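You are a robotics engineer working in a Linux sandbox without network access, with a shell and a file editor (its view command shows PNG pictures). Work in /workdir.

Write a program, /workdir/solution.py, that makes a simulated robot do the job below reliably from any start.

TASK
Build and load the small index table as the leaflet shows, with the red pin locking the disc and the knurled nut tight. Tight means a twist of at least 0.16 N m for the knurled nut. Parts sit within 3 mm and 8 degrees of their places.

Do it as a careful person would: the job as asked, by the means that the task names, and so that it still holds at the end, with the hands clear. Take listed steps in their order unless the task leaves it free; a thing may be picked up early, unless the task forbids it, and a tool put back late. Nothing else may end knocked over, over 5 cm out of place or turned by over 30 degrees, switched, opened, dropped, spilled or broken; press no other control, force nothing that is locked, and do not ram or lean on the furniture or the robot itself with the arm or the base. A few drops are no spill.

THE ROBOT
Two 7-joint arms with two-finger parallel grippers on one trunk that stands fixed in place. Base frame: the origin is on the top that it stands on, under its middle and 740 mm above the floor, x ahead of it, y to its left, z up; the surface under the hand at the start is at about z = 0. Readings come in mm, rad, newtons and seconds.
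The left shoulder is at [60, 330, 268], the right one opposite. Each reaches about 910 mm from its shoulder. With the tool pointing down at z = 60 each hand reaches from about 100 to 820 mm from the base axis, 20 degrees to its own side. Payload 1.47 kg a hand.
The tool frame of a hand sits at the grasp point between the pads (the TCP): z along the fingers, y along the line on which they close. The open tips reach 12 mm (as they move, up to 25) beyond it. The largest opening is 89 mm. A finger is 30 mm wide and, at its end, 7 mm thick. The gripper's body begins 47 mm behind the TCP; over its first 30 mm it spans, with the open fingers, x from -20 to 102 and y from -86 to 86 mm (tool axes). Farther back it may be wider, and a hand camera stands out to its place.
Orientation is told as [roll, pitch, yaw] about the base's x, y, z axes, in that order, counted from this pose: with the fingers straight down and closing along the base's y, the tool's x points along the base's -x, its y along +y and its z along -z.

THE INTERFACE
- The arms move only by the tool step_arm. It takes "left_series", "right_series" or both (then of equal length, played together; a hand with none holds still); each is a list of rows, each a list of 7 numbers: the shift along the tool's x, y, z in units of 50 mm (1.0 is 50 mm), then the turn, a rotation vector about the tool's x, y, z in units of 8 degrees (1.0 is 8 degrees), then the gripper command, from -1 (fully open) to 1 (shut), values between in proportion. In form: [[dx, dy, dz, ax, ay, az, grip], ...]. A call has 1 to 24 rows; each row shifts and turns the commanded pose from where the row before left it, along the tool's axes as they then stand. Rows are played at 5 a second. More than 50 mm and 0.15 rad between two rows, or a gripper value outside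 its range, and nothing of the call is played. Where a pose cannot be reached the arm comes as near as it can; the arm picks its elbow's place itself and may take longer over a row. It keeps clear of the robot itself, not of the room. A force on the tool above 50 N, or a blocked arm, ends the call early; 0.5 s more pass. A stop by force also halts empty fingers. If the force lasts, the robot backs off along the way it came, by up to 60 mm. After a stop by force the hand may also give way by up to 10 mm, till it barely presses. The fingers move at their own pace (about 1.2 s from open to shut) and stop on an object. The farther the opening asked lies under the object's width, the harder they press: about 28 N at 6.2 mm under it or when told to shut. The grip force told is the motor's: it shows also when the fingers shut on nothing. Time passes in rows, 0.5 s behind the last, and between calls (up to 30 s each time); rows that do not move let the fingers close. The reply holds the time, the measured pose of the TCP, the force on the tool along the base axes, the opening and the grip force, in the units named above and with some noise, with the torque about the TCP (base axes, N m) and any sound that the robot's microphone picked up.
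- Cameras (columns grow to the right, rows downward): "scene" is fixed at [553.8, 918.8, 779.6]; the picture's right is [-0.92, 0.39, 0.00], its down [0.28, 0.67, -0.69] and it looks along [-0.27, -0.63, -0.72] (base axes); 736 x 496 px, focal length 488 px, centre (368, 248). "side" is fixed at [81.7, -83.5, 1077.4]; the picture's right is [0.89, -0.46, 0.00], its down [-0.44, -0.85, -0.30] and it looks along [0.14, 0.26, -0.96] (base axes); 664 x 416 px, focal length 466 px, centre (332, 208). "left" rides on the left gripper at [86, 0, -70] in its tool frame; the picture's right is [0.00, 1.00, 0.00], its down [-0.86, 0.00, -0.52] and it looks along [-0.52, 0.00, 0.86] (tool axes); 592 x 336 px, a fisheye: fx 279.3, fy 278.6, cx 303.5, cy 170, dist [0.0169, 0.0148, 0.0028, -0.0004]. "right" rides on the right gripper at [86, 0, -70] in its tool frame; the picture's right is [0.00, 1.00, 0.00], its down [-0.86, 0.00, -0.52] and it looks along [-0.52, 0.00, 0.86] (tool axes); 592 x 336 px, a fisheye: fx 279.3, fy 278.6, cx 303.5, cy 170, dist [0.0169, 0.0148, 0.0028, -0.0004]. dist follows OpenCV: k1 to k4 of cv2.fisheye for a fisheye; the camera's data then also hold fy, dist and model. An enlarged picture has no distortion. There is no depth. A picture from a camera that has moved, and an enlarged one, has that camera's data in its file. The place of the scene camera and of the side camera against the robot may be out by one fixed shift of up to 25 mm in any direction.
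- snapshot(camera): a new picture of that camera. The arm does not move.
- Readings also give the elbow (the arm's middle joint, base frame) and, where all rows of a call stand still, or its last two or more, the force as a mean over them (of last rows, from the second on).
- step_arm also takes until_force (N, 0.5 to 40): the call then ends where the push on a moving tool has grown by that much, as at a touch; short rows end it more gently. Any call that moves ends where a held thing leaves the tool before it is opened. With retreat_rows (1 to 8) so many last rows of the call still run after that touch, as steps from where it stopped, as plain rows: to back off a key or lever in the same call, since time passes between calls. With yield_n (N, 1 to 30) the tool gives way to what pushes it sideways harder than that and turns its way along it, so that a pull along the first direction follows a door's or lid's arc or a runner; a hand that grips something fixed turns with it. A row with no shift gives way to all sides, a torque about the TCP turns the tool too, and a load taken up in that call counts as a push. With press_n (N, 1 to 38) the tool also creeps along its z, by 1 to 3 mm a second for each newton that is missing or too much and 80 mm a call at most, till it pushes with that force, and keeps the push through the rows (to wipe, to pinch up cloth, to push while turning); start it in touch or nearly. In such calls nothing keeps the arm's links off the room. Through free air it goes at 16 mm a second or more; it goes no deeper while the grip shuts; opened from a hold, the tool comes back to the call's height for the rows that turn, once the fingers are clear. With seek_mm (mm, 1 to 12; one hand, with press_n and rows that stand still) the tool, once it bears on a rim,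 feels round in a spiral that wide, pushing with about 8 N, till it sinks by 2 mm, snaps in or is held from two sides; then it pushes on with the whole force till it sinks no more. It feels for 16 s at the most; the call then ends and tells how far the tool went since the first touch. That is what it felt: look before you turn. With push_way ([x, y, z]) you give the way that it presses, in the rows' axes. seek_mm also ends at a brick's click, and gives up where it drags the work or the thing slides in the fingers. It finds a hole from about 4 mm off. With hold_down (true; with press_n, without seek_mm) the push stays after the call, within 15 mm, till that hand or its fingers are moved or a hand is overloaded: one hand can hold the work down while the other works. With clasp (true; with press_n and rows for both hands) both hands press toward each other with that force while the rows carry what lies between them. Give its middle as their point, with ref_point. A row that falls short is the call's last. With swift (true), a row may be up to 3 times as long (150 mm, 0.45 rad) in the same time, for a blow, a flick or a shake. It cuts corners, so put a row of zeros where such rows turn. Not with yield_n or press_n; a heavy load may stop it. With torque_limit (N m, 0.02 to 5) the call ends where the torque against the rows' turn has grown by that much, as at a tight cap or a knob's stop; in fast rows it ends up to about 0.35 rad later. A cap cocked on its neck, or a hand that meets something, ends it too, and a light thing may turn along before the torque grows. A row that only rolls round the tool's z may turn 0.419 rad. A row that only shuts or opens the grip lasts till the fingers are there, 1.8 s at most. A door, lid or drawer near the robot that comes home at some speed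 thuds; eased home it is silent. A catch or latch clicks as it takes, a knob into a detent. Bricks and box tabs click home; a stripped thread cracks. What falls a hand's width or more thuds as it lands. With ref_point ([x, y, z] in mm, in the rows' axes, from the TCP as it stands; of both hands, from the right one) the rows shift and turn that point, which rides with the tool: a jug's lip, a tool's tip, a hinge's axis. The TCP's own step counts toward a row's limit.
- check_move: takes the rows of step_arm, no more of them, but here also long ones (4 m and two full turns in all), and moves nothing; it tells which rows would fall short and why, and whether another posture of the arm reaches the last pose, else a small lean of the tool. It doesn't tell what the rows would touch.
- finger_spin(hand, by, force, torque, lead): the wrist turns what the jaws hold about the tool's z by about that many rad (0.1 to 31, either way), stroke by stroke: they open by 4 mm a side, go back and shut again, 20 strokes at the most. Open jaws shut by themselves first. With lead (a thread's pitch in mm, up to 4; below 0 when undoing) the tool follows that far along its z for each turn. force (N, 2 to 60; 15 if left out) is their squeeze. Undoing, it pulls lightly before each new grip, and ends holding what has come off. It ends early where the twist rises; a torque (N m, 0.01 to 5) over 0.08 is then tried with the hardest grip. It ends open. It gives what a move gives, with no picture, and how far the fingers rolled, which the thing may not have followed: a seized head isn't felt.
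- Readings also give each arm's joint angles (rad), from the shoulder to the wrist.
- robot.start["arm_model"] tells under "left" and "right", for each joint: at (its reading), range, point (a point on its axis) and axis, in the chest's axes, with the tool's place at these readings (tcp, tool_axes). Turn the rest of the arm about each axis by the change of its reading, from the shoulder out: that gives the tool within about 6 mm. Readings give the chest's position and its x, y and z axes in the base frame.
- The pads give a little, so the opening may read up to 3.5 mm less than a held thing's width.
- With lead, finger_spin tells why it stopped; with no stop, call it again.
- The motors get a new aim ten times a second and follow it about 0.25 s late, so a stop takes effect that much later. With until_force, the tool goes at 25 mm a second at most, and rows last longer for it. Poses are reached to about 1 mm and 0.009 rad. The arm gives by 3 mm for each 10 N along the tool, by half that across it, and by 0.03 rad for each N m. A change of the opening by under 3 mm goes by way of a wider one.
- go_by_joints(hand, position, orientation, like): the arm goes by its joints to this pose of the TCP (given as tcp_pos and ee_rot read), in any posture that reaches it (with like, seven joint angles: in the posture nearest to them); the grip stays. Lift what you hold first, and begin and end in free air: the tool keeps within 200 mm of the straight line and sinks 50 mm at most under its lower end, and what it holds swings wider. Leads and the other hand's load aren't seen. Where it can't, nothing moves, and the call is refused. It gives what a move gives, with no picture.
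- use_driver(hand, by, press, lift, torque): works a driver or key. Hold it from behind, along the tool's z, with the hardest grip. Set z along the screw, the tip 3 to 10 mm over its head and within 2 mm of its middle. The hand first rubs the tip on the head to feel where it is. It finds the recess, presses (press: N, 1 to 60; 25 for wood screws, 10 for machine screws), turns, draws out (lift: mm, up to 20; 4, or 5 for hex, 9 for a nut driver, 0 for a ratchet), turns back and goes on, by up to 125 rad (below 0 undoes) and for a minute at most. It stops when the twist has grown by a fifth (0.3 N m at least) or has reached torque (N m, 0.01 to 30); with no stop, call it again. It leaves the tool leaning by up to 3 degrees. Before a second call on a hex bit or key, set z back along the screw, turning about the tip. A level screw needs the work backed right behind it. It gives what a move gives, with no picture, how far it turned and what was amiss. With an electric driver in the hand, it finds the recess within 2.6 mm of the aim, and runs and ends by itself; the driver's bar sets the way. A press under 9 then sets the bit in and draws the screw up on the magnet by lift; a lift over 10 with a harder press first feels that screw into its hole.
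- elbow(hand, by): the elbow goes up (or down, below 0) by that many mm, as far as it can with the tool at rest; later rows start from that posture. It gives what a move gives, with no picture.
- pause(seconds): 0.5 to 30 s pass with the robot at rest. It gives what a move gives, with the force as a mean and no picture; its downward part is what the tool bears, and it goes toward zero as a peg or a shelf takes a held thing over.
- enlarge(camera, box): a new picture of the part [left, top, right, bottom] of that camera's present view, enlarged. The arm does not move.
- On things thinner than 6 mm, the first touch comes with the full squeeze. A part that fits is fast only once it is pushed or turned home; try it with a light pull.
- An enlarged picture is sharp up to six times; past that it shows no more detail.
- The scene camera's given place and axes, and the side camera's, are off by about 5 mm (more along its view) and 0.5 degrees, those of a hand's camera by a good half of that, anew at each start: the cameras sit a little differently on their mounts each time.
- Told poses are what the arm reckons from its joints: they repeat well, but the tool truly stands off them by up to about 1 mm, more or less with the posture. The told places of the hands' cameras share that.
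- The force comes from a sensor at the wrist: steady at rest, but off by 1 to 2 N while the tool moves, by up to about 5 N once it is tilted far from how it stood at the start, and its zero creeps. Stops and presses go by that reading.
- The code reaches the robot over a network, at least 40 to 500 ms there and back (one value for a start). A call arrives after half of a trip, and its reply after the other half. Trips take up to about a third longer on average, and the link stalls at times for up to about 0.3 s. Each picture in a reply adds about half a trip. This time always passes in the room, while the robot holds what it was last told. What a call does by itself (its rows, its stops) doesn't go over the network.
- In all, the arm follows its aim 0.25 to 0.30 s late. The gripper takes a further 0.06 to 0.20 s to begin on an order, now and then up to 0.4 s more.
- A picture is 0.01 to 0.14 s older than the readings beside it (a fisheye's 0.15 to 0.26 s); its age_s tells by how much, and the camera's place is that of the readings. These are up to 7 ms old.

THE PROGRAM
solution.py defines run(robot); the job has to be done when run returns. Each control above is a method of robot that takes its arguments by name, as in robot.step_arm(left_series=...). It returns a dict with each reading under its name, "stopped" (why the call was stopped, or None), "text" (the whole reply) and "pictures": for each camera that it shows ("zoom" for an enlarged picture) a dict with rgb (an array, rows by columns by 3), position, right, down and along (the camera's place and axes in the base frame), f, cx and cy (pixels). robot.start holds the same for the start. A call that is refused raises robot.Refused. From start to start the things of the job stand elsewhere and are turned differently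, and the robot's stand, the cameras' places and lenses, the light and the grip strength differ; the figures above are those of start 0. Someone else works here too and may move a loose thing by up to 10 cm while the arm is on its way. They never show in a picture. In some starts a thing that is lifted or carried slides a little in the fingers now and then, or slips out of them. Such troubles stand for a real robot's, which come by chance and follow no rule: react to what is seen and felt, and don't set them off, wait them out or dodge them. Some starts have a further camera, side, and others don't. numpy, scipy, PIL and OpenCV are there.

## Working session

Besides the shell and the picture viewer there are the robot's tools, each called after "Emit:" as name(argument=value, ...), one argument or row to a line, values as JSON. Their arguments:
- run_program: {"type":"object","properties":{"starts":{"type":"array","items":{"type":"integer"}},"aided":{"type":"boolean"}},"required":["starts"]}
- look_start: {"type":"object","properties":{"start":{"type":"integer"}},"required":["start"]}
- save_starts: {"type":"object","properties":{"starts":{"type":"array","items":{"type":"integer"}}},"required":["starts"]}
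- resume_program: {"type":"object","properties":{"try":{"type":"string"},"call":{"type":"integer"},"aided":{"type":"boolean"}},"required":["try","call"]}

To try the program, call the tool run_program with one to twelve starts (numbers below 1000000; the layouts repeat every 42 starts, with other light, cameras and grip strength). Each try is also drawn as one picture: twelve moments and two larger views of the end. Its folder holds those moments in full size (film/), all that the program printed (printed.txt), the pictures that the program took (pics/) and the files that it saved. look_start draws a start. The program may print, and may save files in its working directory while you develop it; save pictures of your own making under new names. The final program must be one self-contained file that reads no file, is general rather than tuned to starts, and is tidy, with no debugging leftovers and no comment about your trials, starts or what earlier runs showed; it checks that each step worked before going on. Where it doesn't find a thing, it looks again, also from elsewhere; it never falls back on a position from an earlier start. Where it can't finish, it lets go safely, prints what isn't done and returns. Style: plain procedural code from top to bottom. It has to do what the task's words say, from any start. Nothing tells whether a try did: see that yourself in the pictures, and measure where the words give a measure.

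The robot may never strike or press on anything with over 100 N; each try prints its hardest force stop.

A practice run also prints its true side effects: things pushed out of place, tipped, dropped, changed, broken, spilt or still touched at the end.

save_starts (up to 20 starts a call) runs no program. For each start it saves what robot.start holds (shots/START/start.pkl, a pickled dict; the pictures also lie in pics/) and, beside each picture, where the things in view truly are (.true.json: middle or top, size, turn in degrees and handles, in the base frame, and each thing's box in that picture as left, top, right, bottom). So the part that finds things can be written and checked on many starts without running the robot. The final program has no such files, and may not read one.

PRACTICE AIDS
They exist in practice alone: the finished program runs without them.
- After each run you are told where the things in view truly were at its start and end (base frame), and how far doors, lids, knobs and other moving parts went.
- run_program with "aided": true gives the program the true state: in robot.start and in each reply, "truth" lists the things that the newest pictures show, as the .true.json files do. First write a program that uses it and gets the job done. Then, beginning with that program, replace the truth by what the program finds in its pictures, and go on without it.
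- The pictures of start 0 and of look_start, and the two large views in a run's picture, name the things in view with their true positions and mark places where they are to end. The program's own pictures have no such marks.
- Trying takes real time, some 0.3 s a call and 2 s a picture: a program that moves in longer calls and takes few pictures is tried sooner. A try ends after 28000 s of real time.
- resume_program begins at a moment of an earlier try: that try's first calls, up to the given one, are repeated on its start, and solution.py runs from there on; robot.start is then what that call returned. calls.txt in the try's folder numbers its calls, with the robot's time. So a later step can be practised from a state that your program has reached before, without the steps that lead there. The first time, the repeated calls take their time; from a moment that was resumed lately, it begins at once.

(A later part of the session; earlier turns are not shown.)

```bash
cd /workdir && wc -l src/*.py && cat build.py devrun.py && cat src/p1_geo.py src/p2_parts.py
```

```text
   95 src/p1_geo.py
  173 src/p2_parts.py
  141 src/p3_see.py
  117 src/p3b_find.py
  131 src/p3c_room.py
  159 src/p4_move.py
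  152 src/p5_look.py
   94 src/p6_plan.py
  293 src/p7_act.py
 1355 total
import glob
open('/workdir/core.py','w').write(''.join(open(f).read() for f in sorted(glob.glob('/workdir/src/p*.py'))))
"""dev wrapper: logs, overlays and state snapshots round core.py"""
import sys,pickle,time,os,glob,traceback,builtins
sys.path.insert(0,'/workdir')
import core as C, numpy as np, cv2
np.set_printoptions(precision=2,suppress=True,linewidth=200)
S=dict(n=0,pic=0,t=0,t0=time.time(),step='prep')
def log(*a):
    with open('log.txt','a') as f: builtins.print(f"[{S['n']} {S['t']:.0f}s]",*a,file=f)
class Proxy:
    def __init__(s,r): s.r=r;s.start=r.start;s.Refused=r.Refused
    def __getattr__(s,name):
        f=getattr(s.r,name)
        def g(**k):
            S['n']+=1
            try: r=f(**k)
            except s.Refused as e: log('REFUSED',name,str(e)[:200]);raise
            S['t']=r.get('time_s',S['t']) or S['t']
            if name=='check_move':
                if 'every row' not in r['text']: log('  check:',r['text'][:110].replace('\n',' '))
            elif name=='finger_spin' or 'seek_mm' in k or 'press_n' in k: log(' ',name,{a:b for a,b in k.items() if 'series' not in a},r['stopped'],'|',' '.join(l for l in r['text'].split('\n') if not l.startswith(('left_','right_','chest','time_s')))[:420])
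            elif r.get('stopped') or 'heard' in r['text'].lower() or 'sound' in r['text'].lower():
                h='left' if 'left_series' in k else 'right';log('  stop:',str(r['stopped'])[:90],np.array(r[h+'_force']),'w',r[h+'_width'],' '.join(l for l in r['text'].split('\n') if 'ound' in l or 'heard' in l)[:100])
            return r
        return g
def overlay(v,kind,P,screens,text):
    if not hasattr(v,'ov'): v.ov=np.clip(v.image,0,255).astype(np.uint8);S['pic']+=1;v.name=f"v{S['pic']:03d}";v.nt=0;cv2.putText(v.ov,f"{v.name} {S['step']}",(4,585),0,.6,(255,255,255),1,cv2.LINE_AA)
    for p in C.shown_edges(v,kind,P,screens)[1]: cv2.circle(v.ov,tuple(int(round(x*16)) for x in np.clip(p,-1e4,1e4)),18,(255,0,255),-1,cv2.LINE_AA,4)
    v.nt+=1;cv2.putText(v.ov,text,(4,22*v.nt),0,.7,(255,255,0),2,cv2.LINE_AA);cv2.imwrite(v.name+'.jpg',v.ov[...,::-1])
    if KEEP: pickle.dump({k:(x.round().astype(np.uint8) if k=='image' else x) for k,x in vars(v).items() if k!='ov'}|dict(kind=kind,place=P,screens=screens),open(f'{v.name}_{v.nt}.pkl','wb'))
    return v.name
KEEP=True
def wrap(name,after):
    f=getattr(C,name)
    def g(*a,**k):
        r=f(*a,**k);after(r,*a,**k);return r
    setattr(C,name,g)
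def diff(A,B,kind,F=np.eye(3)):
    return F.T@(C.middle(kind,A)-C.middle(kind,B)),C.Rotation.from_matrix(F.T@A[:3,:3]@B[:3,:3].T@F).as_rotvec(degrees=True)
def install():
    C.print=lambda *a:(log('PRINT',*a))
    def bf(r,v,kind,places,spread,screens,frame,enough):
        if sys._getframe(2).f_code.co_name=='measure_held': return
        log(' ',sys._getframe(2).f_code.co_name,overlay(v,kind,r[0],screens,f'{kind} {r[1]:.2f}'),kind,f'{r[1]:.2f}',*diff(r[0],places[0],kind))
    wrap('best_fit',bf)
    mh=C.measure_held
    def held(job,v,plan):
        H=plan.held;s=mh(job,v,plan);k=plan.thing.kind
        log('  held',overlay(v,k,v.tool@plan.held,[C.finger_screen(v.tool,plan.width)],f'held {s:.2f}'),f'{s:.2f}',*diff(plan.held,H,k),'w',job.reply[plan.hand+'_width']);return s
    C.measure_held=held
    def cp(p,job,t,targets,may):
        log(' plan',t.kind,C.middle(t.kind,t.place)[:2].round(),'NONE' if p is None else f"{p.hand} relay={p.relay} w={p.width} pick {C.polar(p.hand,p.pick.tool)[[0,1,3,5]].round()} c={p.pick.cost:.1f} drop {C.polar(p.hand,p.drop.tool)[[0,1,3,5]].round()} c={p.drop.cost:.1f} g={p.cost:.1f}")
    wrap('choose_plan',cp)
    wrap('sink',lambda r,job,h,tool,extra=0,**k:log(f'  sink to {extra} left {r:.1f} xy',(C.told_pose(job.reply,h)-tool)[:2,3],'F',np.array(job.reply[h+'_force'])))
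    wrap('move',lambda r,job,h,poses,*a,**k:None if r or k else log('  MOVE SHORT',h,C.polar(h,poses[-1]).round(),C.polar(h,job.aim[h]).round(),np.array(job.reply[h+'_joint angles']),job.reply['stopped']))
    wrap('calibrate',lambda r,job,h:log('cal',h,(job.mount[h]-C.MOUNT)[:3,3],C.Rotation.from_matrix(C.MOUNT[:3,:3].T@job.mount[h][:3,:3]).as_rotvec(degrees=True)))
    def ts(r,job,views):
        log('stock',' '.join(f'{t.kind}({t.place[0,3]:.0f},{t.place[1,3]:.0f})' for t in job.things if t.seat is None),'MISSING',[k for k,c in C.COUNT.items() if sum(t.kind==k for t in job.things)<c])
        pickle.dump([C.SimpleNamespace(**{**vars(v),'image':v.image.round().astype(np.uint8)}) for v in views],open(f"survey{S['n']}.pkl",'wb'))
    wrap('take_stock',ts)
    def det(r,v,kinds):
        if sys._getframe(2).f_code.co_name=='look_again':
            log('  wide',overlay(v,'bush',C.level(0,0,-900),(),str(kinds)),[(round(s,2),k,P[:3,3].round()) for s,k,P in C.best_guesses(r)])
    wrap('detect',det)
    for n in('take','insert','is_seated','look_again'): wrap(n,lambda r,*a,n=n,**k:None if r else log(' FAIL',n))
def main(robot,resume=None,upto=99):
    install();robot=Proxy(robot);k0=0
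    if resume:
        job,k0,S['n']=pickle.load(open(resume,'rb'));job.robot=robot;C.map_room(job)
    else: job=C.prepare(robot)
    done=k0
    try:
        for k in range(k0,min(upto,len(C.STEPS))):
            st=C.STEPS[k];S['step']=st.name;log(f'== {k} {st.name}')
            pickle.dump((C.SimpleNamespace(**{a:b for a,b in vars(job).items() if a not in('robot','heights')}),k,S['n']),open(f'state{k}.pkl','wb'))
            if not C.do_step(job,st): break
            done=k+1
        for h in C.HANDS: C.park(job,h)
    except Exception: log(traceback.format_exc());print(traceback.format_exc()[-500:])
    print('done',done,'real',round(time.time()-S['t0']));log('END done',done)
"""Builds and loads the small index table.

The hand cameras find the parts and their seats by fitting simple solid models to
the edges in the pictures. Each part is then gripped, measured in the fingers,
lowered onto its seat under a force guard and checked there.
Lengths are in mm and angles in degrees; a pose is a 4 x 4 matrix.
"""
import functools
import itertools
from types import SimpleNamespace

import cv2
import numpy as np
from scipy import ndimage
from scipy.spatial.transform import Rotation

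# ------------------------------------------------------------------ the robot

HANDS = ("left", "right")
SHOULDER = {"left": np.array([60.0, 330.0, 268.0]), "right": np.array([60.0, -330.0, 268.0])}
SIDE = {"left": 1, "right": -1}
DOWN = np.diag([-1.0, 1.0, -1.0])
PARK_JOINTS = [-1.309, -0.335, 0.0, 2.087, 0.0, 1.39, 0.0]
MOUNT = np.array([[0, -0.8558, -0.5173, 86.4], [1, 0, 0, 0], [0, -0.5173, 0.8558, -69.2], [0, 0, 0, 1]])
FULL_OPEN = 88.8


# ------------------------------------------------------------------ geometry

def pose(place=(0, 0, 0), axes=np.eye(3)):
    matrix = np.eye(4)
    matrix[:3, :3], matrix[:3, 3] = axes, place
    return matrix


def turn(x=0.0, y=0.0, z=0.0):
    return Rotation.from_rotvec([x, y, z], degrees=True).as_matrix()


def level(x, y, z=0.0, yaw=0.0):
    return pose((x, y, z), turn(z=yaw))


def shifted(matrix, x=0.0, y=0.0, z=0.0):
    return pose((x, y, z)) @ matrix


def inverse(matrix):
    return np.linalg.inv(matrix)


def carry(matrix, points):
    return np.asarray(points, float) @ matrix[:3, :3].T + matrix[:3, 3]


def apart(a, b):
    return float(np.linalg.norm(a[:3, 3] - b[:3, 3]))


def angle_between(a, b):
    return float(np.degrees(Rotation.from_matrix(a[:3, :3].T @ b[:3, :3]).magnitude()))


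def heading(vector):
    return float(np.degrees(np.arctan2(vector[1], vector[0])))


def tool_axes(yaw, tilt=0.0):
    """The fingers point down, leaning about their closing line; tilt lifts the camera."""
    return turn(z=yaw) @ turn(y=tilt) @ DOWN


def polar(hand, tool):
    """A tool pose as its arm sees it: radius, bearing, height, wrist turn, roll, tilt."""
    arm = tool[:3, 3] - SHOULDER[hand]
    yaw, roll, tilt = Rotation.from_matrix(tool[:3, :3] @ DOWN).as_euler("ZXY", degrees=True)
    bearing = heading(arm)
    return np.array([np.hypot(arm[0], arm[1]), bearing, tool[2, 3], (yaw - bearing) % 360, roll, tilt])


def from_polar(hand, values):
    radius, bearing, height, wrist, roll, tilt = values
    place = SHOULDER[hand] + turn(z=bearing) @ [radius, 0, 0]
    axes = Rotation.from_euler("ZXY", [wrist + bearing, roll, tilt], degrees=True).as_matrix()
    return pose((place[0], place[1], height), axes @ DOWN)


def finger_reach(opening):
    """How far the finger tips stand beyond the TCP at this opening."""
    return np.sqrt(55.0 ** 2 - (35.47 - (FULL_OPEN - opening) / 2) ** 2) - 30.04


def grip_command(opening):
    return float(np.interp(opening, [0, 8, 22, 44.8, 66.8, FULL_OPEN], [1, 0.8, 0.5, 0, -0.5, -1]))


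# ------------------------------------------------------------------ the parts

def prism(is_round, length, width, bottom, top, x, y, edges, solid):
    """An upright prism, with points along those of its edges that show: top, bottom, vertical."""
    a, b, points, ways = length / 2, width / 2, [np.zeros((0, 3))], [np.zeros((0, 3))]

    def add(px, py, pz, way):
        points.append(np.column_stack(np.broadcast_arrays(x + px, y + py, pz)))
        ways.append(np.broadcast_to(way, points[-1].shape))

    for z in [z for z, mark in ((top, "t"), (bottom, "b")) if mark in edges]:
        if is_round:
            t = np.linspace(0, 2 * np.pi, int(np.clip(a * 3 + 8, 12, 60)), endpoint=False)
            add(a * np.cos(t), a * np.sin(t), z, np.column_stack([-np.sin(t), np.cos(t), 0 * t]))
            continue
        along, across = (np.linspace(-0.76, 0.76, int(np.clip(h, 6, 20))) * h for h in (a, b))
        for side in (-1, 1):
            add(along, side * b, z, [1.0, 0, 0])
            add(side * a, across, z, [0, 1.0, 0])
    heights = bottom + (top - bottom) * np.linspace(0.2, 0.8, int(np.clip((top - bottom) / 2.2, 3, 16)))
    if "v" in edges and not is_round:
        for i, j in itertools.product((-1, 1), repeat=2):
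            add(i * a, j * b, heights, [0, 0, 1.0])
    return SimpleNamespace(round=is_round, half=np.array([a, b]), bottom=bottom, top=top, solid=solid,
                           middle=np.array([x, y], float), points=np.vstack(points), ways=np.vstack(ways),
                           flanks=heights if is_round and "v" in edges else None)


def box(length, width, bottom, top, x=0.0, y=0.0, edges="tbv", solid=True):
    return prism(False, length, width, bottom, top, x, y, edges, solid)


def rod(diameter, bottom, top, x=0.0, y=0.0, edges="tbv", solid=True):
    return prism(True, diameter, diameter, bottom, top, x, y, edges, solid)


def hole(diameter, top, x=0.0, y=0.0):
    return rod(diameter, top, top, x, y, "t", False)


def pocket(length, width, top, x=0.0, y=0.0):
    return box(length, width, top, top, x, y, "t", False)


SPINDLE, SOCKET, POST = (-20.0, 0.0), (29.5, -49.5), (92.0, 0.0)
LOCK_HOLES = [(a * 49.5, b * 49.5) for a in (-1, 1) for b in (-1, 1)]
DOWELS = [p for a in (-1, 1) for b in (-1, 1) for p in ((a * 56, b * 19), (a * 19, b * 56))]

# Each part stands on its own origin, the way up that it is fitted.
SHAPES = {
    "base": [box(218, 148, 0, 15, edges="t"), box(35.4, 35.4, 15, 22.8, *SOCKET, edges="tb"),
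             pocket(27.5, 27.5, 22.8, *SOCKET), rod(11.9, 15, 72.8, *SPINDLE),
             rod(7.8, 73, 89, *SPINDLE, edges="v"), hole(5.9, 91, *SPINDLE),
             box(19.3, 19.3, 15, 105, *POST), box(12, 12, 105, 130.2, *POST, edges="tv")],
    "block": [box(26, 26, 0, 20), hole(15.8, 20)],
    "bearing": [rod(41.4, 0, 14, edges="tb"), hole(12.7, 14)],
    "bush": [rod(21, 14.5, 22), hole(8.65, 22), rod(14, 0, 14.5, edges="bv")],
    "spacer": [rod(28, 0, 16), hole(12.7, 16)],
    "disc": [rod(170, 0, 8, edges="t"), rod(43, 8, 22, edges="tb"), hole(12.6, 22)]
            + [hole(9.3, 8, *p) for p in LOCK_HOLES] + [rod(5, 8, 16.5, *p, edges="bv") for p in DOWELS],
    "pin": [rod(8, 2, 24, edges="v"), rod(4.5, 0, 2, edges="b"), rod(16, 24, 31, edges="bv"),
            rod(18, 31, 34, edges=""), rod(22, 34, 48.2, edges="v"), rod(18, 48.2, 50.2, edges="t")],
    "cover": [rod(48, 0, 9), hole(12.7, 9)],
    "nut": [rod(34, 6.5, 21.5), hole(8.5, 21.5), rod(20, 0, 6.5, edges="")],
    "nest": [box(50, 36, 0, 13, edges="tb"), pocket(26, 20, 13), hole(5.9, 13, 19), hole(5.9, 13, -19)],
    "piece": [box(25.2, 18.8, 0, 8), box(11.2, 15.5, 8, 22)],
    "arm": [box(80, 24, 0, 13, edges="tb"), box(24, 24, 13, 25, 28, edges="t"),
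            pocket(12.8, 12.8, 25, 28), hole(13.6, 13, -28.5)],
    "sensor": [rod(12, 0, 17, edges="bv"), rod(18, 17, 22, edges=""), rod(12, 22, 36.3, edges="v"),
               rod(14, 36.3, 47), rod(11.7, 47, 48.5, edges="")],
    "holder": [box(80, 40, 0, 19, edges="tb"), hole(13.6, 19, -17.5), hole(9.5, 19, 17.5)],
    "socket": [box(35.4, 35.4, 15, 22.8, edges="tb"), pocket(27.5, 27.5, 22.8)],
    "wheel": [rod(170, 0, 8, edges="t"), rod(43, 8, 22, edges="tb"), hole(12.6, 22)],
}
COUNT = dict(base=1, disc=1, block=1, bearing=1, bush=1, spacer=1, pin=1, cover=1, nut=1, nest=4, piece=4,
             arm=1, sensor=1, holder=1)

UPRIGHT = np.eye(4)


def on_side(height):
    return pose((0, 0, height), turn(y=90))


# How parts lie on the bench: model, pose, the turn after which it looks the same, colours and where they show.
RESTS = [
    ("socket", UPRIGHT, 90, [("white", (0, 15.7, 23))]),
    ("wheel", UPRIGHT, 0, [("grey", (14, 0, 22))]),
    ("block", UPRIGHT, 90, [("dark", (10.5, 0, 20))]),
    ("bearing", UPRIGHT, 0, [("grey", (14, 0, 14)), ("grey", (-14, 0, 14))]),
    ("bush", UPRIGHT, 0, [("yellow", (7.3, 0, 22)), ("yellow", (-7.3, 0, 22)), ("yellow", (0, 7.3, 22))]),
    ("spacer", UPRIGHT, 0, [("blue", (10, 0, 16)), ("blue", (-10, 0, 16))]),
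    ("pin", on_side(11), 360, [("red", (0, 0, 41)), ("red", (0, 0, 28)), ("grey", (0, 0, 6)), ("grey", (0, 0, 16))]),
    ("cover", UPRIGHT, 0, [("dark", (15, 0, 9)), ("dark", (-15, 0, 9))]),
    ("nut", UPRIGHT, 0, [("yellow", (10, 0, 21.5)), ("yellow", (-10, 0, 21.5))]),
    ("nest", UPRIGHT, 180, [("white", (0, 14, 13)), ("white", (0, -14, 13))]),
    ("piece", UPRIGHT, 180, [("grey", (0, 0, 22))]),
    ("arm", UPRIGHT, 360, [("blue", (-5, 0, 13)), ("blue", (37, 0, 25))]),
    ("sensor", UPRIGHT, 0, [("yellow", (0, 0, 48.5))]),
    ("holder", UPRIGHT, 360, [("dark", (0, 0, 19)), ("dark", (32, 0, 19)), ("dark", (-32, 0, 19))]),
]


def hull_points(shapes, spacing=5.0):
    """Points spread over the surfaces of the solids."""
    points = []
    for s in [s for s in shapes if s.solid]:
        spans = (*zip(-s.half, s.half), (s.bottom, s.top))
        grid = np.stack(np.meshgrid(*(np.linspace(a, b, int(np.ceil((b - a) / spacing)) + 1) for a, b in spans)), -1)
        skin = np.ones(grid.shape[:3], bool)
        skin[1:-1, 1:-1, 1:-1] = False
        grid = grid[skin]
        if s.round:
            grid[:, :2] *= (abs(grid[:, :2]).max(1) / np.maximum(np.hypot(grid[:, 0], grid[:, 1]), 1e-9))[:, None]
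        points.append(grid + [*s.middle, 0])
    return np.vstack(points)


HULL = {kind: hull_points(shapes) for kind, shapes in SHAPES.items()}
MIDDLE = {kind: (points.min(0) + points.max(0)) / 2 for kind, points in HULL.items()}
RADIUS = {kind: float(np.linalg.norm(HULL[kind] - MIDDLE[kind], axis=1).max()) for kind in HULL}


def middle(kind, place):
    return carry(place, MIDDLE[kind])


def grip(point, low, widths, slides=(0,), gap=3.5):
    """Where the pads hold a part: a point between them, how low on it the tips may go, its width for each
    closing direction (None: it is round), how far aside the pads may sit, how far they open to let go."""
    return SimpleNamespace(point=np.array(point, float), low=low, widths=widths, slides=slides, gap=gap)


GRIPS = {
    "block": grip((0, 0, 16), 10, {0: 26, 90: 26}),
    "bearing": grip((0, 0, 12), 7.8, {None: 42}),
    "bush": grip((0, 0, 20), 16.3, {None: 21}),
    "spacer": grip((0, 0, 11), 4, {None: 28}),
    "disc": grip((0, 0, 18), 10.5, {None: 43}),
    "pin": grip((0, 0, 42), 34, {None: 22}),
    "cover": grip((0, 0, 7), 2, {None: 48}),
    "nut": grip((0, 0, 16), 9, {None: 34}),
    "nest": grip((0, 0, 9), 3, {0: 50, 90: 36}, (0, -19, 19), 2.5),
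    "piece": grip((0, 0, 17), 10.5, {0: 11.2, 90: 15.5}),
    "arm": grip((26, 0, 12), 4, {90: 24}),
    "sensor": grip((0, 0, 43), 35, {None: 14}),
}
SYMMETRY = dict(block=90, disc=90, nest=180, piece=180, arm=360)


def step(name, kind, host, seat, depth):
    """One step of the leaflet: the seat is told in the base's frame, depth is how far the part sinks into it."""
    return SimpleNamespace(name=name, kind=kind, host=host, seat=seat, depth=depth)


NEST_SEATS = [level(*SPINDLE, 53, 90 * k) @ level(56, 0, 0, 90) for k in range(4)]
STEPS = [
    step("lock block", "block", "base", level(*SOCKET, 15), 8),
    step("thrust bearing", "bearing", "base", level(*SPINDLE, 15), 76),
    step("lock bush", "bush", "lock block", level(*SOCKET, 20.5), 14.5),
    step("spindle spacer", "spacer", "base", level(*SPINDLE, 29), 62),
    step("index disc", "disc", "base", level(*SPINDLE, 45), 46),
    step("red pin", "pin", "index disc", level(*SOCKET, 29), 24),
    step("hub cover", "cover", "base", level(*SPINDLE, 67), 24),
    step("knurled nut", "nut", "base", level(*SPINDLE, 76), 15),
    *(step(f"nest block {k + 1}", "nest", "index disc", seat, 9) for k, seat in enumerate(NEST_SEATS)),
    *(step(f"test piece {k + 1}", "piece", f"nest block {k + 1}", shifted(seat, z=5), 8)
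      for k, seat in enumerate(NEST_SEATS)),
    step("sensor arm", "arm", "base", level(64, 0, 105), 26),
    step("sensor", "sensor", "sensor arm", level(35.5, 0, 101), 17),
]
```

```bash
cd /workdir && cat src/p3_see.py src/p3b_find.py src/p3c_room.py
```

```text
# ------------------------------------------------------------------ seeing

def outline(shapes, eye):
    """Points on the edges of a model that may show from the eye, and the edges' directions."""
    points, ways = [s.points for s in shapes], [s.ways for s in shapes]
    for s in [s for s in shapes if s.flanks is not None]:
        toward, radius = eye[:2] - s.middle, s.half[0]
        for side in (-1, 1):
            t = np.arctan2(toward[1], toward[0]) + side * np.arccos(radius / max(radius, np.hypot(*toward)))
            points.append(s.flanks[:, None] * [0, 0, 1] + [*(s.middle + radius * np.array([np.cos(t), np.sin(t)])), 0])
            ways.append(0 * points[-1] + [0, 0, 1])
    return np.vstack(points), np.vstack(ways)


def blocked(shapes, points, eye, inset=0.4):
    """Which sight lines from the points to the eye pass through the solids."""
    ray = eye - points
    ray = np.where(abs(ray) < 1e-9, 1e-9, ray)
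    hit = np.zeros(len(points), bool)
    for s in [s for s in shapes if s.solid]:
        a, b = (s.bottom + inset - points[:, 2]) / ray[:, 2], (s.top - inset - points[:, 2]) / ray[:, 2]
        enter, leave = np.maximum(np.minimum(a, b), 0), np.minimum(np.maximum(a, b), 1)
        offset, half = points[:, :2] - s.middle, s.half - inset
        if s.round:
            square, mixed = (ray[:, :2] ** 2).sum(1), (offset * ray[:, :2]).sum(1)
            root = np.sqrt(np.maximum(mixed ** 2 - square * ((offset ** 2).sum(1) - half[0] ** 2), 0))
            a, b = (-mixed - root) / square, (-mixed + root) / square
        else:
            u, v = (-half - offset) / ray[:, :2], (half - offset) / ray[:, :2]
            a, b = np.minimum(u, v).max(1), np.maximum(u, v).min(1)
        hit |= np.minimum(leave, b) > np.maximum(enter, a)
    return hit


def project(view, points):
    local = carry(inverse(view.camera), points)
    return local[:, :2] / np.maximum(local[:, 2:], 1) * view.focal + view.centre


def unproject(view, pixels, height=0.0):
    rays = np.column_stack([(pixels - view.centre) / view.focal, np.ones(len(pixels))]) @ view.camera[:3, :3].T
    return view.camera[:3, 3] + rays * ((height - view.camera[2, 3]) / np.minimum(rays[:, 2:], -1e-3))


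def sample(image, pixels):
    """The image's values at the pixels, which come in an array of any shape."""
    flat = np.clip(np.round(pixels).astype(int), 0, [image.shape[1] - 1, image.shape[0] - 1])
    return image[flat[..., 1], flat[..., 0]]


def in_frame(view, pixels, border=4):
    return (pixels > border).all(-1) & (pixels < np.array(view.image.shape[1::-1]) - 1 - border).all(-1)


def shown_edges(view, kind, place, screens=()):
    """The model's edge points that the view shows: in the room, in pixels, and their normals."""
    eye = view.camera[:3, 3]
    local_eye = carry(inverse(place), eye)
    points, ways = outline(SHAPES[kind], local_eye)
    free = ~blocked(SHAPES[kind], points, local_eye)
    points, ways = carry(place, points[free]), ways[free] @ place[:3, :3].T
    free = np.ones(len(points), bool)
    for shapes, frame in screens:
        free &= ~blocked(shapes, carry(inverse(frame), points), carry(inverse(frame), eye), -0.3)
    points, ways = points[free], ways[free]
    pixels = project(view, points)
    along = project(view, points + 0.1 * ways) - pixels
    along /= np.maximum(np.linalg.norm(along, axis=1, keepdims=True), 1e-9)
    return points, pixels, np.column_stack([-along[:, 1], along[:, 0]])


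def match_edges(view, kind, place, screens, span):
    """For each edge point in view: its place, how far off the picture has it, the way to there, its contrast."""
    points, pixels, normals = shown_edges(view, kind, place, screens)
    keep = in_frame(view, pixels)
    points, pixels, normals = points[keep], pixels[keep], normals[keep]
    if len(points) < 12:
        return np.zeros((0, 3)), np.zeros(0), np.zeros((0, 3)), np.zeros(0)
    scale = carry(inverse(view.camera), points)[:, 2] / view.focal
    span = max(2.0, span / np.median(scale))
    steps = np.arange(-int(span) - 3, int(span) + 4)
    profile = 0
    for aside in (-1.5, 0, 1.5):
        line = pixels[:, None] + normals[:, None] * steps[:, None] + aside * (normals[:, ::-1] * [-1, 1])[:, None]
        line = line.astype(np.float32)
        profile = profile + cv2.remap(view.image, line[..., 0], line[..., 1], cv2.INTER_LINEAR,
                                      borderMode=cv2.BORDER_REPLICATE) / 3
    slope = np.linalg.norm(profile[:, 2:] - profile[:, :-2], axis=2) / 2
    before, here, after, steps = slope[:, :-2], slope[:, 1:-1], slope[:, 2:], steps[2:-2]
    merit = np.sqrt(here) * ((here >= before) & (here > after)) * np.exp(-(steps / span) ** 2)
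    best = np.arange(len(points)), merit.argmax(1)
    peak = 0.5 * (before[best] - after[best]) / np.minimum(before[best] - 2 * here[best] + after[best], -1e-6)
    offsets = (steps[best[1]] + np.clip(peak, -1, 1)) * scale
    ways = np.column_stack([normals, -(normals * (pixels - view.centre)).sum(1) / view.focal])
    return points, offsets, ways @ view.camera[:3, :3].T, here[best] * (merit[best] > 0)


def twist_rows(points, ways, frame):
    """How a small shift and turn in the frame move the points along the ways."""
    points, ways = carry(inverse(frame), points), ways @ frame[:3, :3]
    return np.hstack([ways, np.radians(np.cross(points, ways))])


def robust_step(rows, offsets, spread, drift, span):
    """The least-squares step, heeding outliers little, with the unknowns held within their spreads."""
    pull, step = 0.3 / np.asarray(spread, float) ** 2, np.zeros(rows.shape[1])
    for _ in range(6):
        weight = 1 / (1 + ((rows @ step - offsets) / (0.35 * span)) ** 2)
        step = np.linalg.solve(rows.T @ (rows * weight[:, None]) + np.diag(pull),
                               rows.T @ (weight * offsets) - pull * drift)
    return step


def twisted(frame, step):
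    return frame @ pose(step[:3], turn(*step[3:])) @ inverse(frame)


def fit(view, kind, place, spread, screens=(), spans=(2.5, 1.8, 1.2, 0.8, 0.6, 0.5), frame=None):
    """Moves the model onto the picture's edges; gives its pose and the share of its edges found.

    spread tells how far it may shift along and turn about the frame's axes (the room's, if none)."""
    frame = pose(place[:3, 3]) if frame is None else frame
    drift = np.zeros(6)
    for span in spans:
        points, offsets, ways, contrast = match_edges(view, kind, place, screens, span)
        good = contrast > 1.5
        if good.sum() < 10:
            return place, 0.0
        step = robust_step(twist_rows(points[good], ways[good], frame), offsets[good], spread, drift, span)
        place, drift = twisted(frame, step) @ place, drift + step
    return place, support(view, kind, place, screens)


def support(view, kind, place, screens=()):
    points, offsets, _, contrast = match_edges(view, kind, place, screens, 0.6)
    if not len(points):
        return 0.0
    tolerance = max(0.7, 1.1 * apart(view.camera, place) / view.focal)
    return float(np.mean((abs(offsets) < tolerance) * np.clip((contrast - 0.7) / 2.0, 0, 1)))


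def colour_masks(view):
    """Sorts the pixels by their colour as measured against the green of the bench."""
    logs = np.log(view.image + 4)
    tint = np.dstack([logs[..., 0] - logs[..., 1], logs[..., 2] - logs[..., 1], logs[..., 1]])
    few = tint[::4, ::4].reshape(-1, 3)
    green = few[(few[:, 0] < -0.16) & (few[:, 1] < -0.05) & (few[:, 1] > -0.42) & (few[:, 2] > 3.7)]
    bench = np.median(green, axis=0) if len(green) > 200 else np.array([-0.3, -0.24, 4.8])
    red, blue, light = np.moveaxis(tint - bench, 2, 0)
    plain = (red > 0.12) & (red < 0.42) & (blue > -0.04) & (blue < 0.32)
    return dict(bench=(red < 0.12) & (red > -0.3) & (abs(blue) < 0.13) & (light > -0.75) & (light < 0.6),
                white=plain & (light > -0.1), grey=plain & (light > -0.65),
                dark=(red > 0.05) & (red < 0.42) & (abs(blue - 0.1) < 0.25) & (light < -0.15),
                yellow=(red > 0.3) & (red < 0.85) & (blue < -0.35), blue=(blue > 0.35) & (red < 0.15), red=red > 0.85)


def edge_maps(view):
    """Where the picture has edges, one map for each of eight directions."""
    dx, dy = (cv2.Sobel(view.image, cv2.CV_32F, *order, scale=0.125) for order in ((1, 0), (0, 1)))
    xx, yy, xy = (dx * dx).sum(2), (dy * dy).sum(2), (dx * dy).sum(2)
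    angle, slope = 0.5 * np.arctan2(2 * xy, xx - yy), np.sqrt(xx + yy)
    rows, columns = np.indices(slope.shape, np.float32)
    for side in (-1, 1):
        beside = cv2.remap(np.sqrt(xx + yy), columns + side * np.cos(angle), rows + side * np.sin(angle),
                           cv2.INTER_LINEAR)
        slope = slope * (slope >= beside)
    strength = np.clip((slope - 1) / 4, 0, 1)
    maps = [strength * np.clip(np.cos(2 * (angle - k * np.pi / 8)) * 2.5 - 1.2, 0, 1) for k in range(8)]
    return np.array([cv2.GaussianBlur(cv2.dilate(m.astype(np.float32), np.ones((3, 3))), (0, 0), 0.7) for m in maps])


def likely_places(view, maps, seeds, kind, rest, period, spot):
    """Slides the model's edges over the seed pixels; gives the best scores with their poses."""
    found = []
    patches = ndimage.label(seeds, np.ones((3, 3)))[0][::2, ::2]
    rows, columns = np.nonzero(patches)
    groups = patches[rows, columns] * 100 + rows // 50 * 10 + columns // 50
    mark = carry(rest, spot)
    size = maps.shape[1:]
    for group in np.unique(groups):
        pixels = 2 * np.column_stack([columns, rows])[groups == group]
        if len(pixels) < 4:
            continue
        anchor = unproject(view, pixels.mean(0)[None], mark[2])[0]
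        for yaw in np.arange(0, max(period, 1), 6 if RADIUS[kind] > 40 else 10):
            place = level(anchor[0], anchor[1], 0, yaw) @ shifted(rest, -mark[0], -mark[1])
            _, edge, normals = shown_edges(view, kind, place)
            way = np.round(np.arctan2(normals[:, 1], normals[:, 0]) * 8 / np.pi).astype(int) % 8
            at = np.round(edge - pixels.mean(0)).astype(int) @ [1, size[1]] + way * size[0] * size[1]
            scores = maps.take((pixels @ [1, size[1]])[:, None] + at, mode="clip").mean(1)
            if scores.max() > 0.36:
                there = unproject(view, pixels[None, scores.argmax()], mark[2])[0]
                found.append((scores.max(), shifted(place, *(there - anchor))))
    best = []
    for _, place in sorted(found, key=lambda entry: -entry[0]):
        if len(best) < 8 and all(apart(place, other) > 8 for other in best):
            best.append(place)
    return best


def rim_pixels(view, kind, place, gap):
    """Pixels just outside the model's silhouette."""
    corners = cv2.convexHull(project(view, carry(place, HULL[kind])).astype(np.float32))[:, 0]
    lengths = np.r_[0, np.cumsum(np.linalg.norm(np.roll(corners, -1, 0) - corners, axis=1))]
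    along = np.linspace(0, lengths[-1], 40, endpoint=False)
    rim = np.column_stack([np.interp(along, lengths[:-1], corners[:, k], period=lengths[-1]) for k in (0, 1)])
    outward = rim - corners.mean(0)
    return rim + outward / np.linalg.norm(outward, axis=1, keepdims=True) * gap


def on_bench(view, kind, place, spans, screens=()):
    """Fits a thing that can only slide and turn on the bench."""
    return fit(view, kind, place, [8, 8, 0.01, 0.01, 0.01, 8], screens, spans, pose(middle(kind, place)))


def detect(view, kinds):
    """The things of these kinds that lie in the view, as (score, kind, pose)."""
    masks, maps = colour_masks(view), edge_maps(view)
    pixel = view.camera[2, 3] / view.focal
    inland = ndimage.distance_transform_edt(~masks["bench"]) * pixel
    spans = np.array([3, 2.2, 1.6, 1.2, 1.0]) * pixel
    found = []
    for model, rest, period, marks in RESTS:
        kind = {"socket": "base", "wheel": "disc"}.get(model, model)
        if kind not in kinds:
            continue
        colour, spot = marks[0]
        seeds = masks[colour] & (inland < (55 if model == "socket" else RADIUS[model] + 5))
        for place in likely_places(view, maps, seeds, model, rest, period, spot):
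            place, score = on_bench(view, model, place, spans)
            if score < 0.5 or not sample(masks[colour], project(view, carry(place, [spot])))[0]:
                continue
            near = np.array(list(itertools.product((-1, 0, 1), repeat=2))) * 1.5 / pixel
            wrong = sum(not sample(masks[c], project(view, carry(place, [p])) + near).any() for c, p in marks)
            if kind != model:
                offset, yaws = (SOCKET, range(0, 360, 90)) if kind == "base" else ((0, 0), range(0, 90, 6))
                turned = [place @ level(0, 0, 0, yaw) @ level(-offset[0], -offset[1]) for yaw in yaws]
                place, score = max((on_bench(view, kind, t, np.r_[6, 5, 4, spans]) for t in turned),
                                   key=lambda result: result[1])
            rim = rim_pixels(view, kind, place, 4 / pixel)
            inside = in_frame(view, rim)
            if inside.mean() > (0.3 if kind != model else 0.8):
                free = sample(masks["bench"] | masks["yellow"], rim[inside]).mean()
                score *= min(1, 0.45 + 0.65 * free) * (0.8 + 0.2 * inside.mean()) * 0.8 ** wrong
                found.append((score, kind, place))
    return [entry for entry in found if entry[0] > 0.5]


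def best_guesses(found):
    """Keeps, of several readings of one thing, the best."""
    kept = []
    for score, kind, place in sorted(found, key=lambda entry: (entry[1] not in ("base", "disc"), -entry[0])):
        here = middle(kind, place)[:2]
        if all(np.linalg.norm(here - middle(k, p)[:2]) > 0.55 * (RADIUS[kind] + RADIUS[k]) for _, k, p in kept):
            kept.append((score, kind, place))
    return sorted(kept, key=lambda entry: -entry[0])


# ------------------------------------------------------------------ the room round the gripper

MAP_CORNER, MAP_SIZE = np.array([-140.0, -800.0]), (1900, 1000)
MARGINS = (1, 3, 6, 12)
TRUNK = [rod(108, 0, 60), rod(90, 0, 100), box(200, 58, 0, 126, -27), rod(128, 0, 14, 60, 330), rod(128, 0, 14, 60, -330)]
POLES = [rod(96, 0, 330, 60, 330), rod(96, 0, 330, 60, -330), rod(44, 0, 500, -5)]
STATURE = 65


def gripper_shapes(opening):
    """The gripper as groups of solids in the tool's frame: fingers, palm, camera, wrist."""
    tip, groups = finger_reach(opening), [[], [], [], []]
    for side in (-1, 1):
        for group, thickness, near, far in ((0, 7, 0, 6), (0, 14.5, 6, 44), (1, 32, 44, 60)):
            groups[group].append(box(30, thickness, tip - far, tip - near, 0, side * (opening + thickness) / 2, ""))
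    groups[1] += [box(36, max(opening + 84, 144), -100, min(tip - 60, -47), edges=""), box(60, 90, -60, -46.5, edges=""),
                  box(80, 100, -150, -60, edges="")]
    groups[2].append(box(43, 44, -110, -68, 91.5, edges=""))
    groups[3].append(rod(96, -290, -150, edges=""))
    return groups


@functools.lru_cache(maxsize=None)
def gripper_points(opening):
    return [hull_points(shapes, spacing) for shapes, spacing in zip(gripper_shapes(opening), (6, 11, 9, 20))]


def finger_screen(tool, opening):
    groups = gripper_shapes(opening)
    return groups[0] + groups[1][:2], tool


def stamp(heights, shapes, place):
    """Raises the height map to the solids."""
    for s in [s for s in shapes if s.solid]:
        points = carry(place, hull_points([s], 3.0 if s.half[0] < 30 else 12.0))
        corners = cv2.convexHull(np.round(points[:, :2] - MAP_CORNER).astype(np.int32))
        covered = cv2.fillConvexPoly(np.zeros(MAP_SIZE, np.int16), corners, int(round(points[:, 2].max())))
        np.maximum(heights, covered, out=heights)


def grown(image, radius):
    return cv2.dilate(image, cv2.getStructuringElement(cv2.MORPH_ELLIPSE, (2 * radius + 1,) * 2))


def silhouettes(view, bodies):
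    mask = np.zeros(view.image.shape[:2], np.uint8)
    for shapes, place in bodies:
        for s in [s for s in shapes if s.solid]:
            points = carry(place, hull_points([s], max(6.0, s.half[0] / 4)))
            if carry(inverse(view.camera), points)[:, 2].min() > 15:
                cv2.fillConvexPoly(mask, cv2.convexHull(np.round(project(view, points)).astype(np.int32)), 1)
    return grown(mask, 6) > 0


def tape_cells(yellow):
    """The band of cells that the line of yellow tape runs in."""
    rows, columns = np.indices(yellow.shape)
    lines = [np.round(rows + slope * columns).astype(int) + 100 for slope in np.linspace(-0.12, 0.12, 25)]
    counts = [ndimage.uniform_filter1d(np.bincount(line[yellow], minlength=1) * 1.0, 7) for line in lines]
    best = int(np.argmax([count.max() for count in counts]))
    return (abs(lines[best] - counts[best].argmax()) < 8) & (counts[best].max() > 100)


def map_strangers(views, things):
    """A height map of what stands on the bench besides the parts: other work, leaflets, the wall."""
    rows, columns = np.indices((MAP_SIZE[0] // 2, MAP_SIZE[1] // 2))
    cells = np.column_stack([2 * columns.ravel() + MAP_CORNER[0], 2 * rows.ravel() + MAP_CORNER[1], 0 * rows.ravel()])
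    bench, yellow, excused, covered = (np.zeros(rows.shape, bool) for _ in range(4))
    for view in views:
        masks, pixels = colour_masks(view), project(view, cells).reshape(*rows.shape, 2)
        shown = in_frame(view, pixels) & ~sample(silhouettes(view, [finger_screen(view.tool, FULL_OPEN)]), pixels)
        known = silhouettes(view, [(SHAPES[t.kind], t.place) for t in things] + [(TRUNK + POLES, np.eye(4))])
        for total, mask in ((bench, masks["bench"]), (yellow, masks["yellow"]), (excused, known)):
            total |= shown & sample(mask, pixels)
        covered |= shown
    bench |= tape_cells(yellow) & ndimage.binary_dilation(yellow, iterations=2)
    strange = ndimage.binary_opening(covered & ~bench & ~excused, iterations=2)
    heights = np.where(ndimage.binary_fill_holes(strange), STATURE, 0)
    bare = np.where(ndimage.binary_opening(bench, iterations=3), columns, 0)
    wall = np.percentile(bare.max(1)[bare.max(1) > 300], 75)
    foot = np.where(columns < wall - 30, bare, 0).max(1)
    foot = ndimage.minimum_filter1d(np.where((foot > 260) & (foot < wall - 45), foot, wall), 5)[:, None]
    heights = np.where(columns > foot, np.maximum(heights, np.minimum(40 + 3.5 * (columns - foot), 300)), heights)
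    heights[columns > wall] = 600
    heights = grown(cv2.resize(heights.astype(np.int16), MAP_SIZE[::-1], interpolation=cv2.INTER_NEAREST), 2)
    stamp(heights, TRUNK, np.eye(4))
    return heights


def map_room(job, without=None):
    """Renews the height maps, one for each margin that the gripper may keep."""
    heights = job.strangers.copy()
    for thing in [t for t in job.things if t is not without]:
        stamp(heights, SHAPES[thing.kind], thing.place)
    job.heights = np.dstack([grown(heights, margin) for margin in MARGINS])


def heights_under(job, points):
    return sample(job.heights, points[:, :2] - MAP_CORNER)


def wrist_place(hand, tool):
    """Where the arm's wrist joint stands for this pose of the tool."""
    flange = tool[:3, 3] - 247 * tool[:3, 2]
    outward = np.cross(tool[:3, 2], turn(z=heading(flange - SHOULDER[hand]))[:, 1])
    return flange - 76 * outward / max(np.linalg.norm(outward), 1e-6)


BALL = 55 * np.array([v for v in itertools.product((-1, 0, 1), repeat=3) if any(v)]) / 1.4


def crowding(job, hand, tool, opening):
    """A cost for how near the gripper comes to other things; infinite where it would touch."""
    groups = [carry(tool, points) for points in gripper_points(opening)] + [wrist_place(hand, tool) + BALL]
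    cost = 0.0
    for points, room, prices in zip(groups, (0, 0.5, 1, 1, 1), [(4, 1.5, 0.4)] + [(6, 3, 1)] * 4):
        hit = (points[:, 2:] - room * np.array(MARGINS) + 0.6 < heights_under(job, points)).any(0)
        cost += np.inf if hit[0] else max([0] + [price for price, near in zip(prices, hit[1:]) if near])
    points = np.vstack(groups[:4])
    gap = min(np.linalg.norm(points[:, :2] - s.middle, axis=1).min() - s.half[0] for s in POLES)
    return cost + (np.inf if gap < 0 else max(0.0, 30 - gap) / 10)


def headroom(job, hand, tool, opening, load=None):
    """How much higher the tool has to be for the gripper and its load to pass over everything."""
    points = np.vstack(gripper_points(opening) + ([] if load is None else [load]))
    points = np.vstack([carry(tool, points), wrist_place(hand, tool) + BALL])
    return max(0.0, float((heights_under(job, points)[:, -1] + 22 - points[:, 2]).max()))
```

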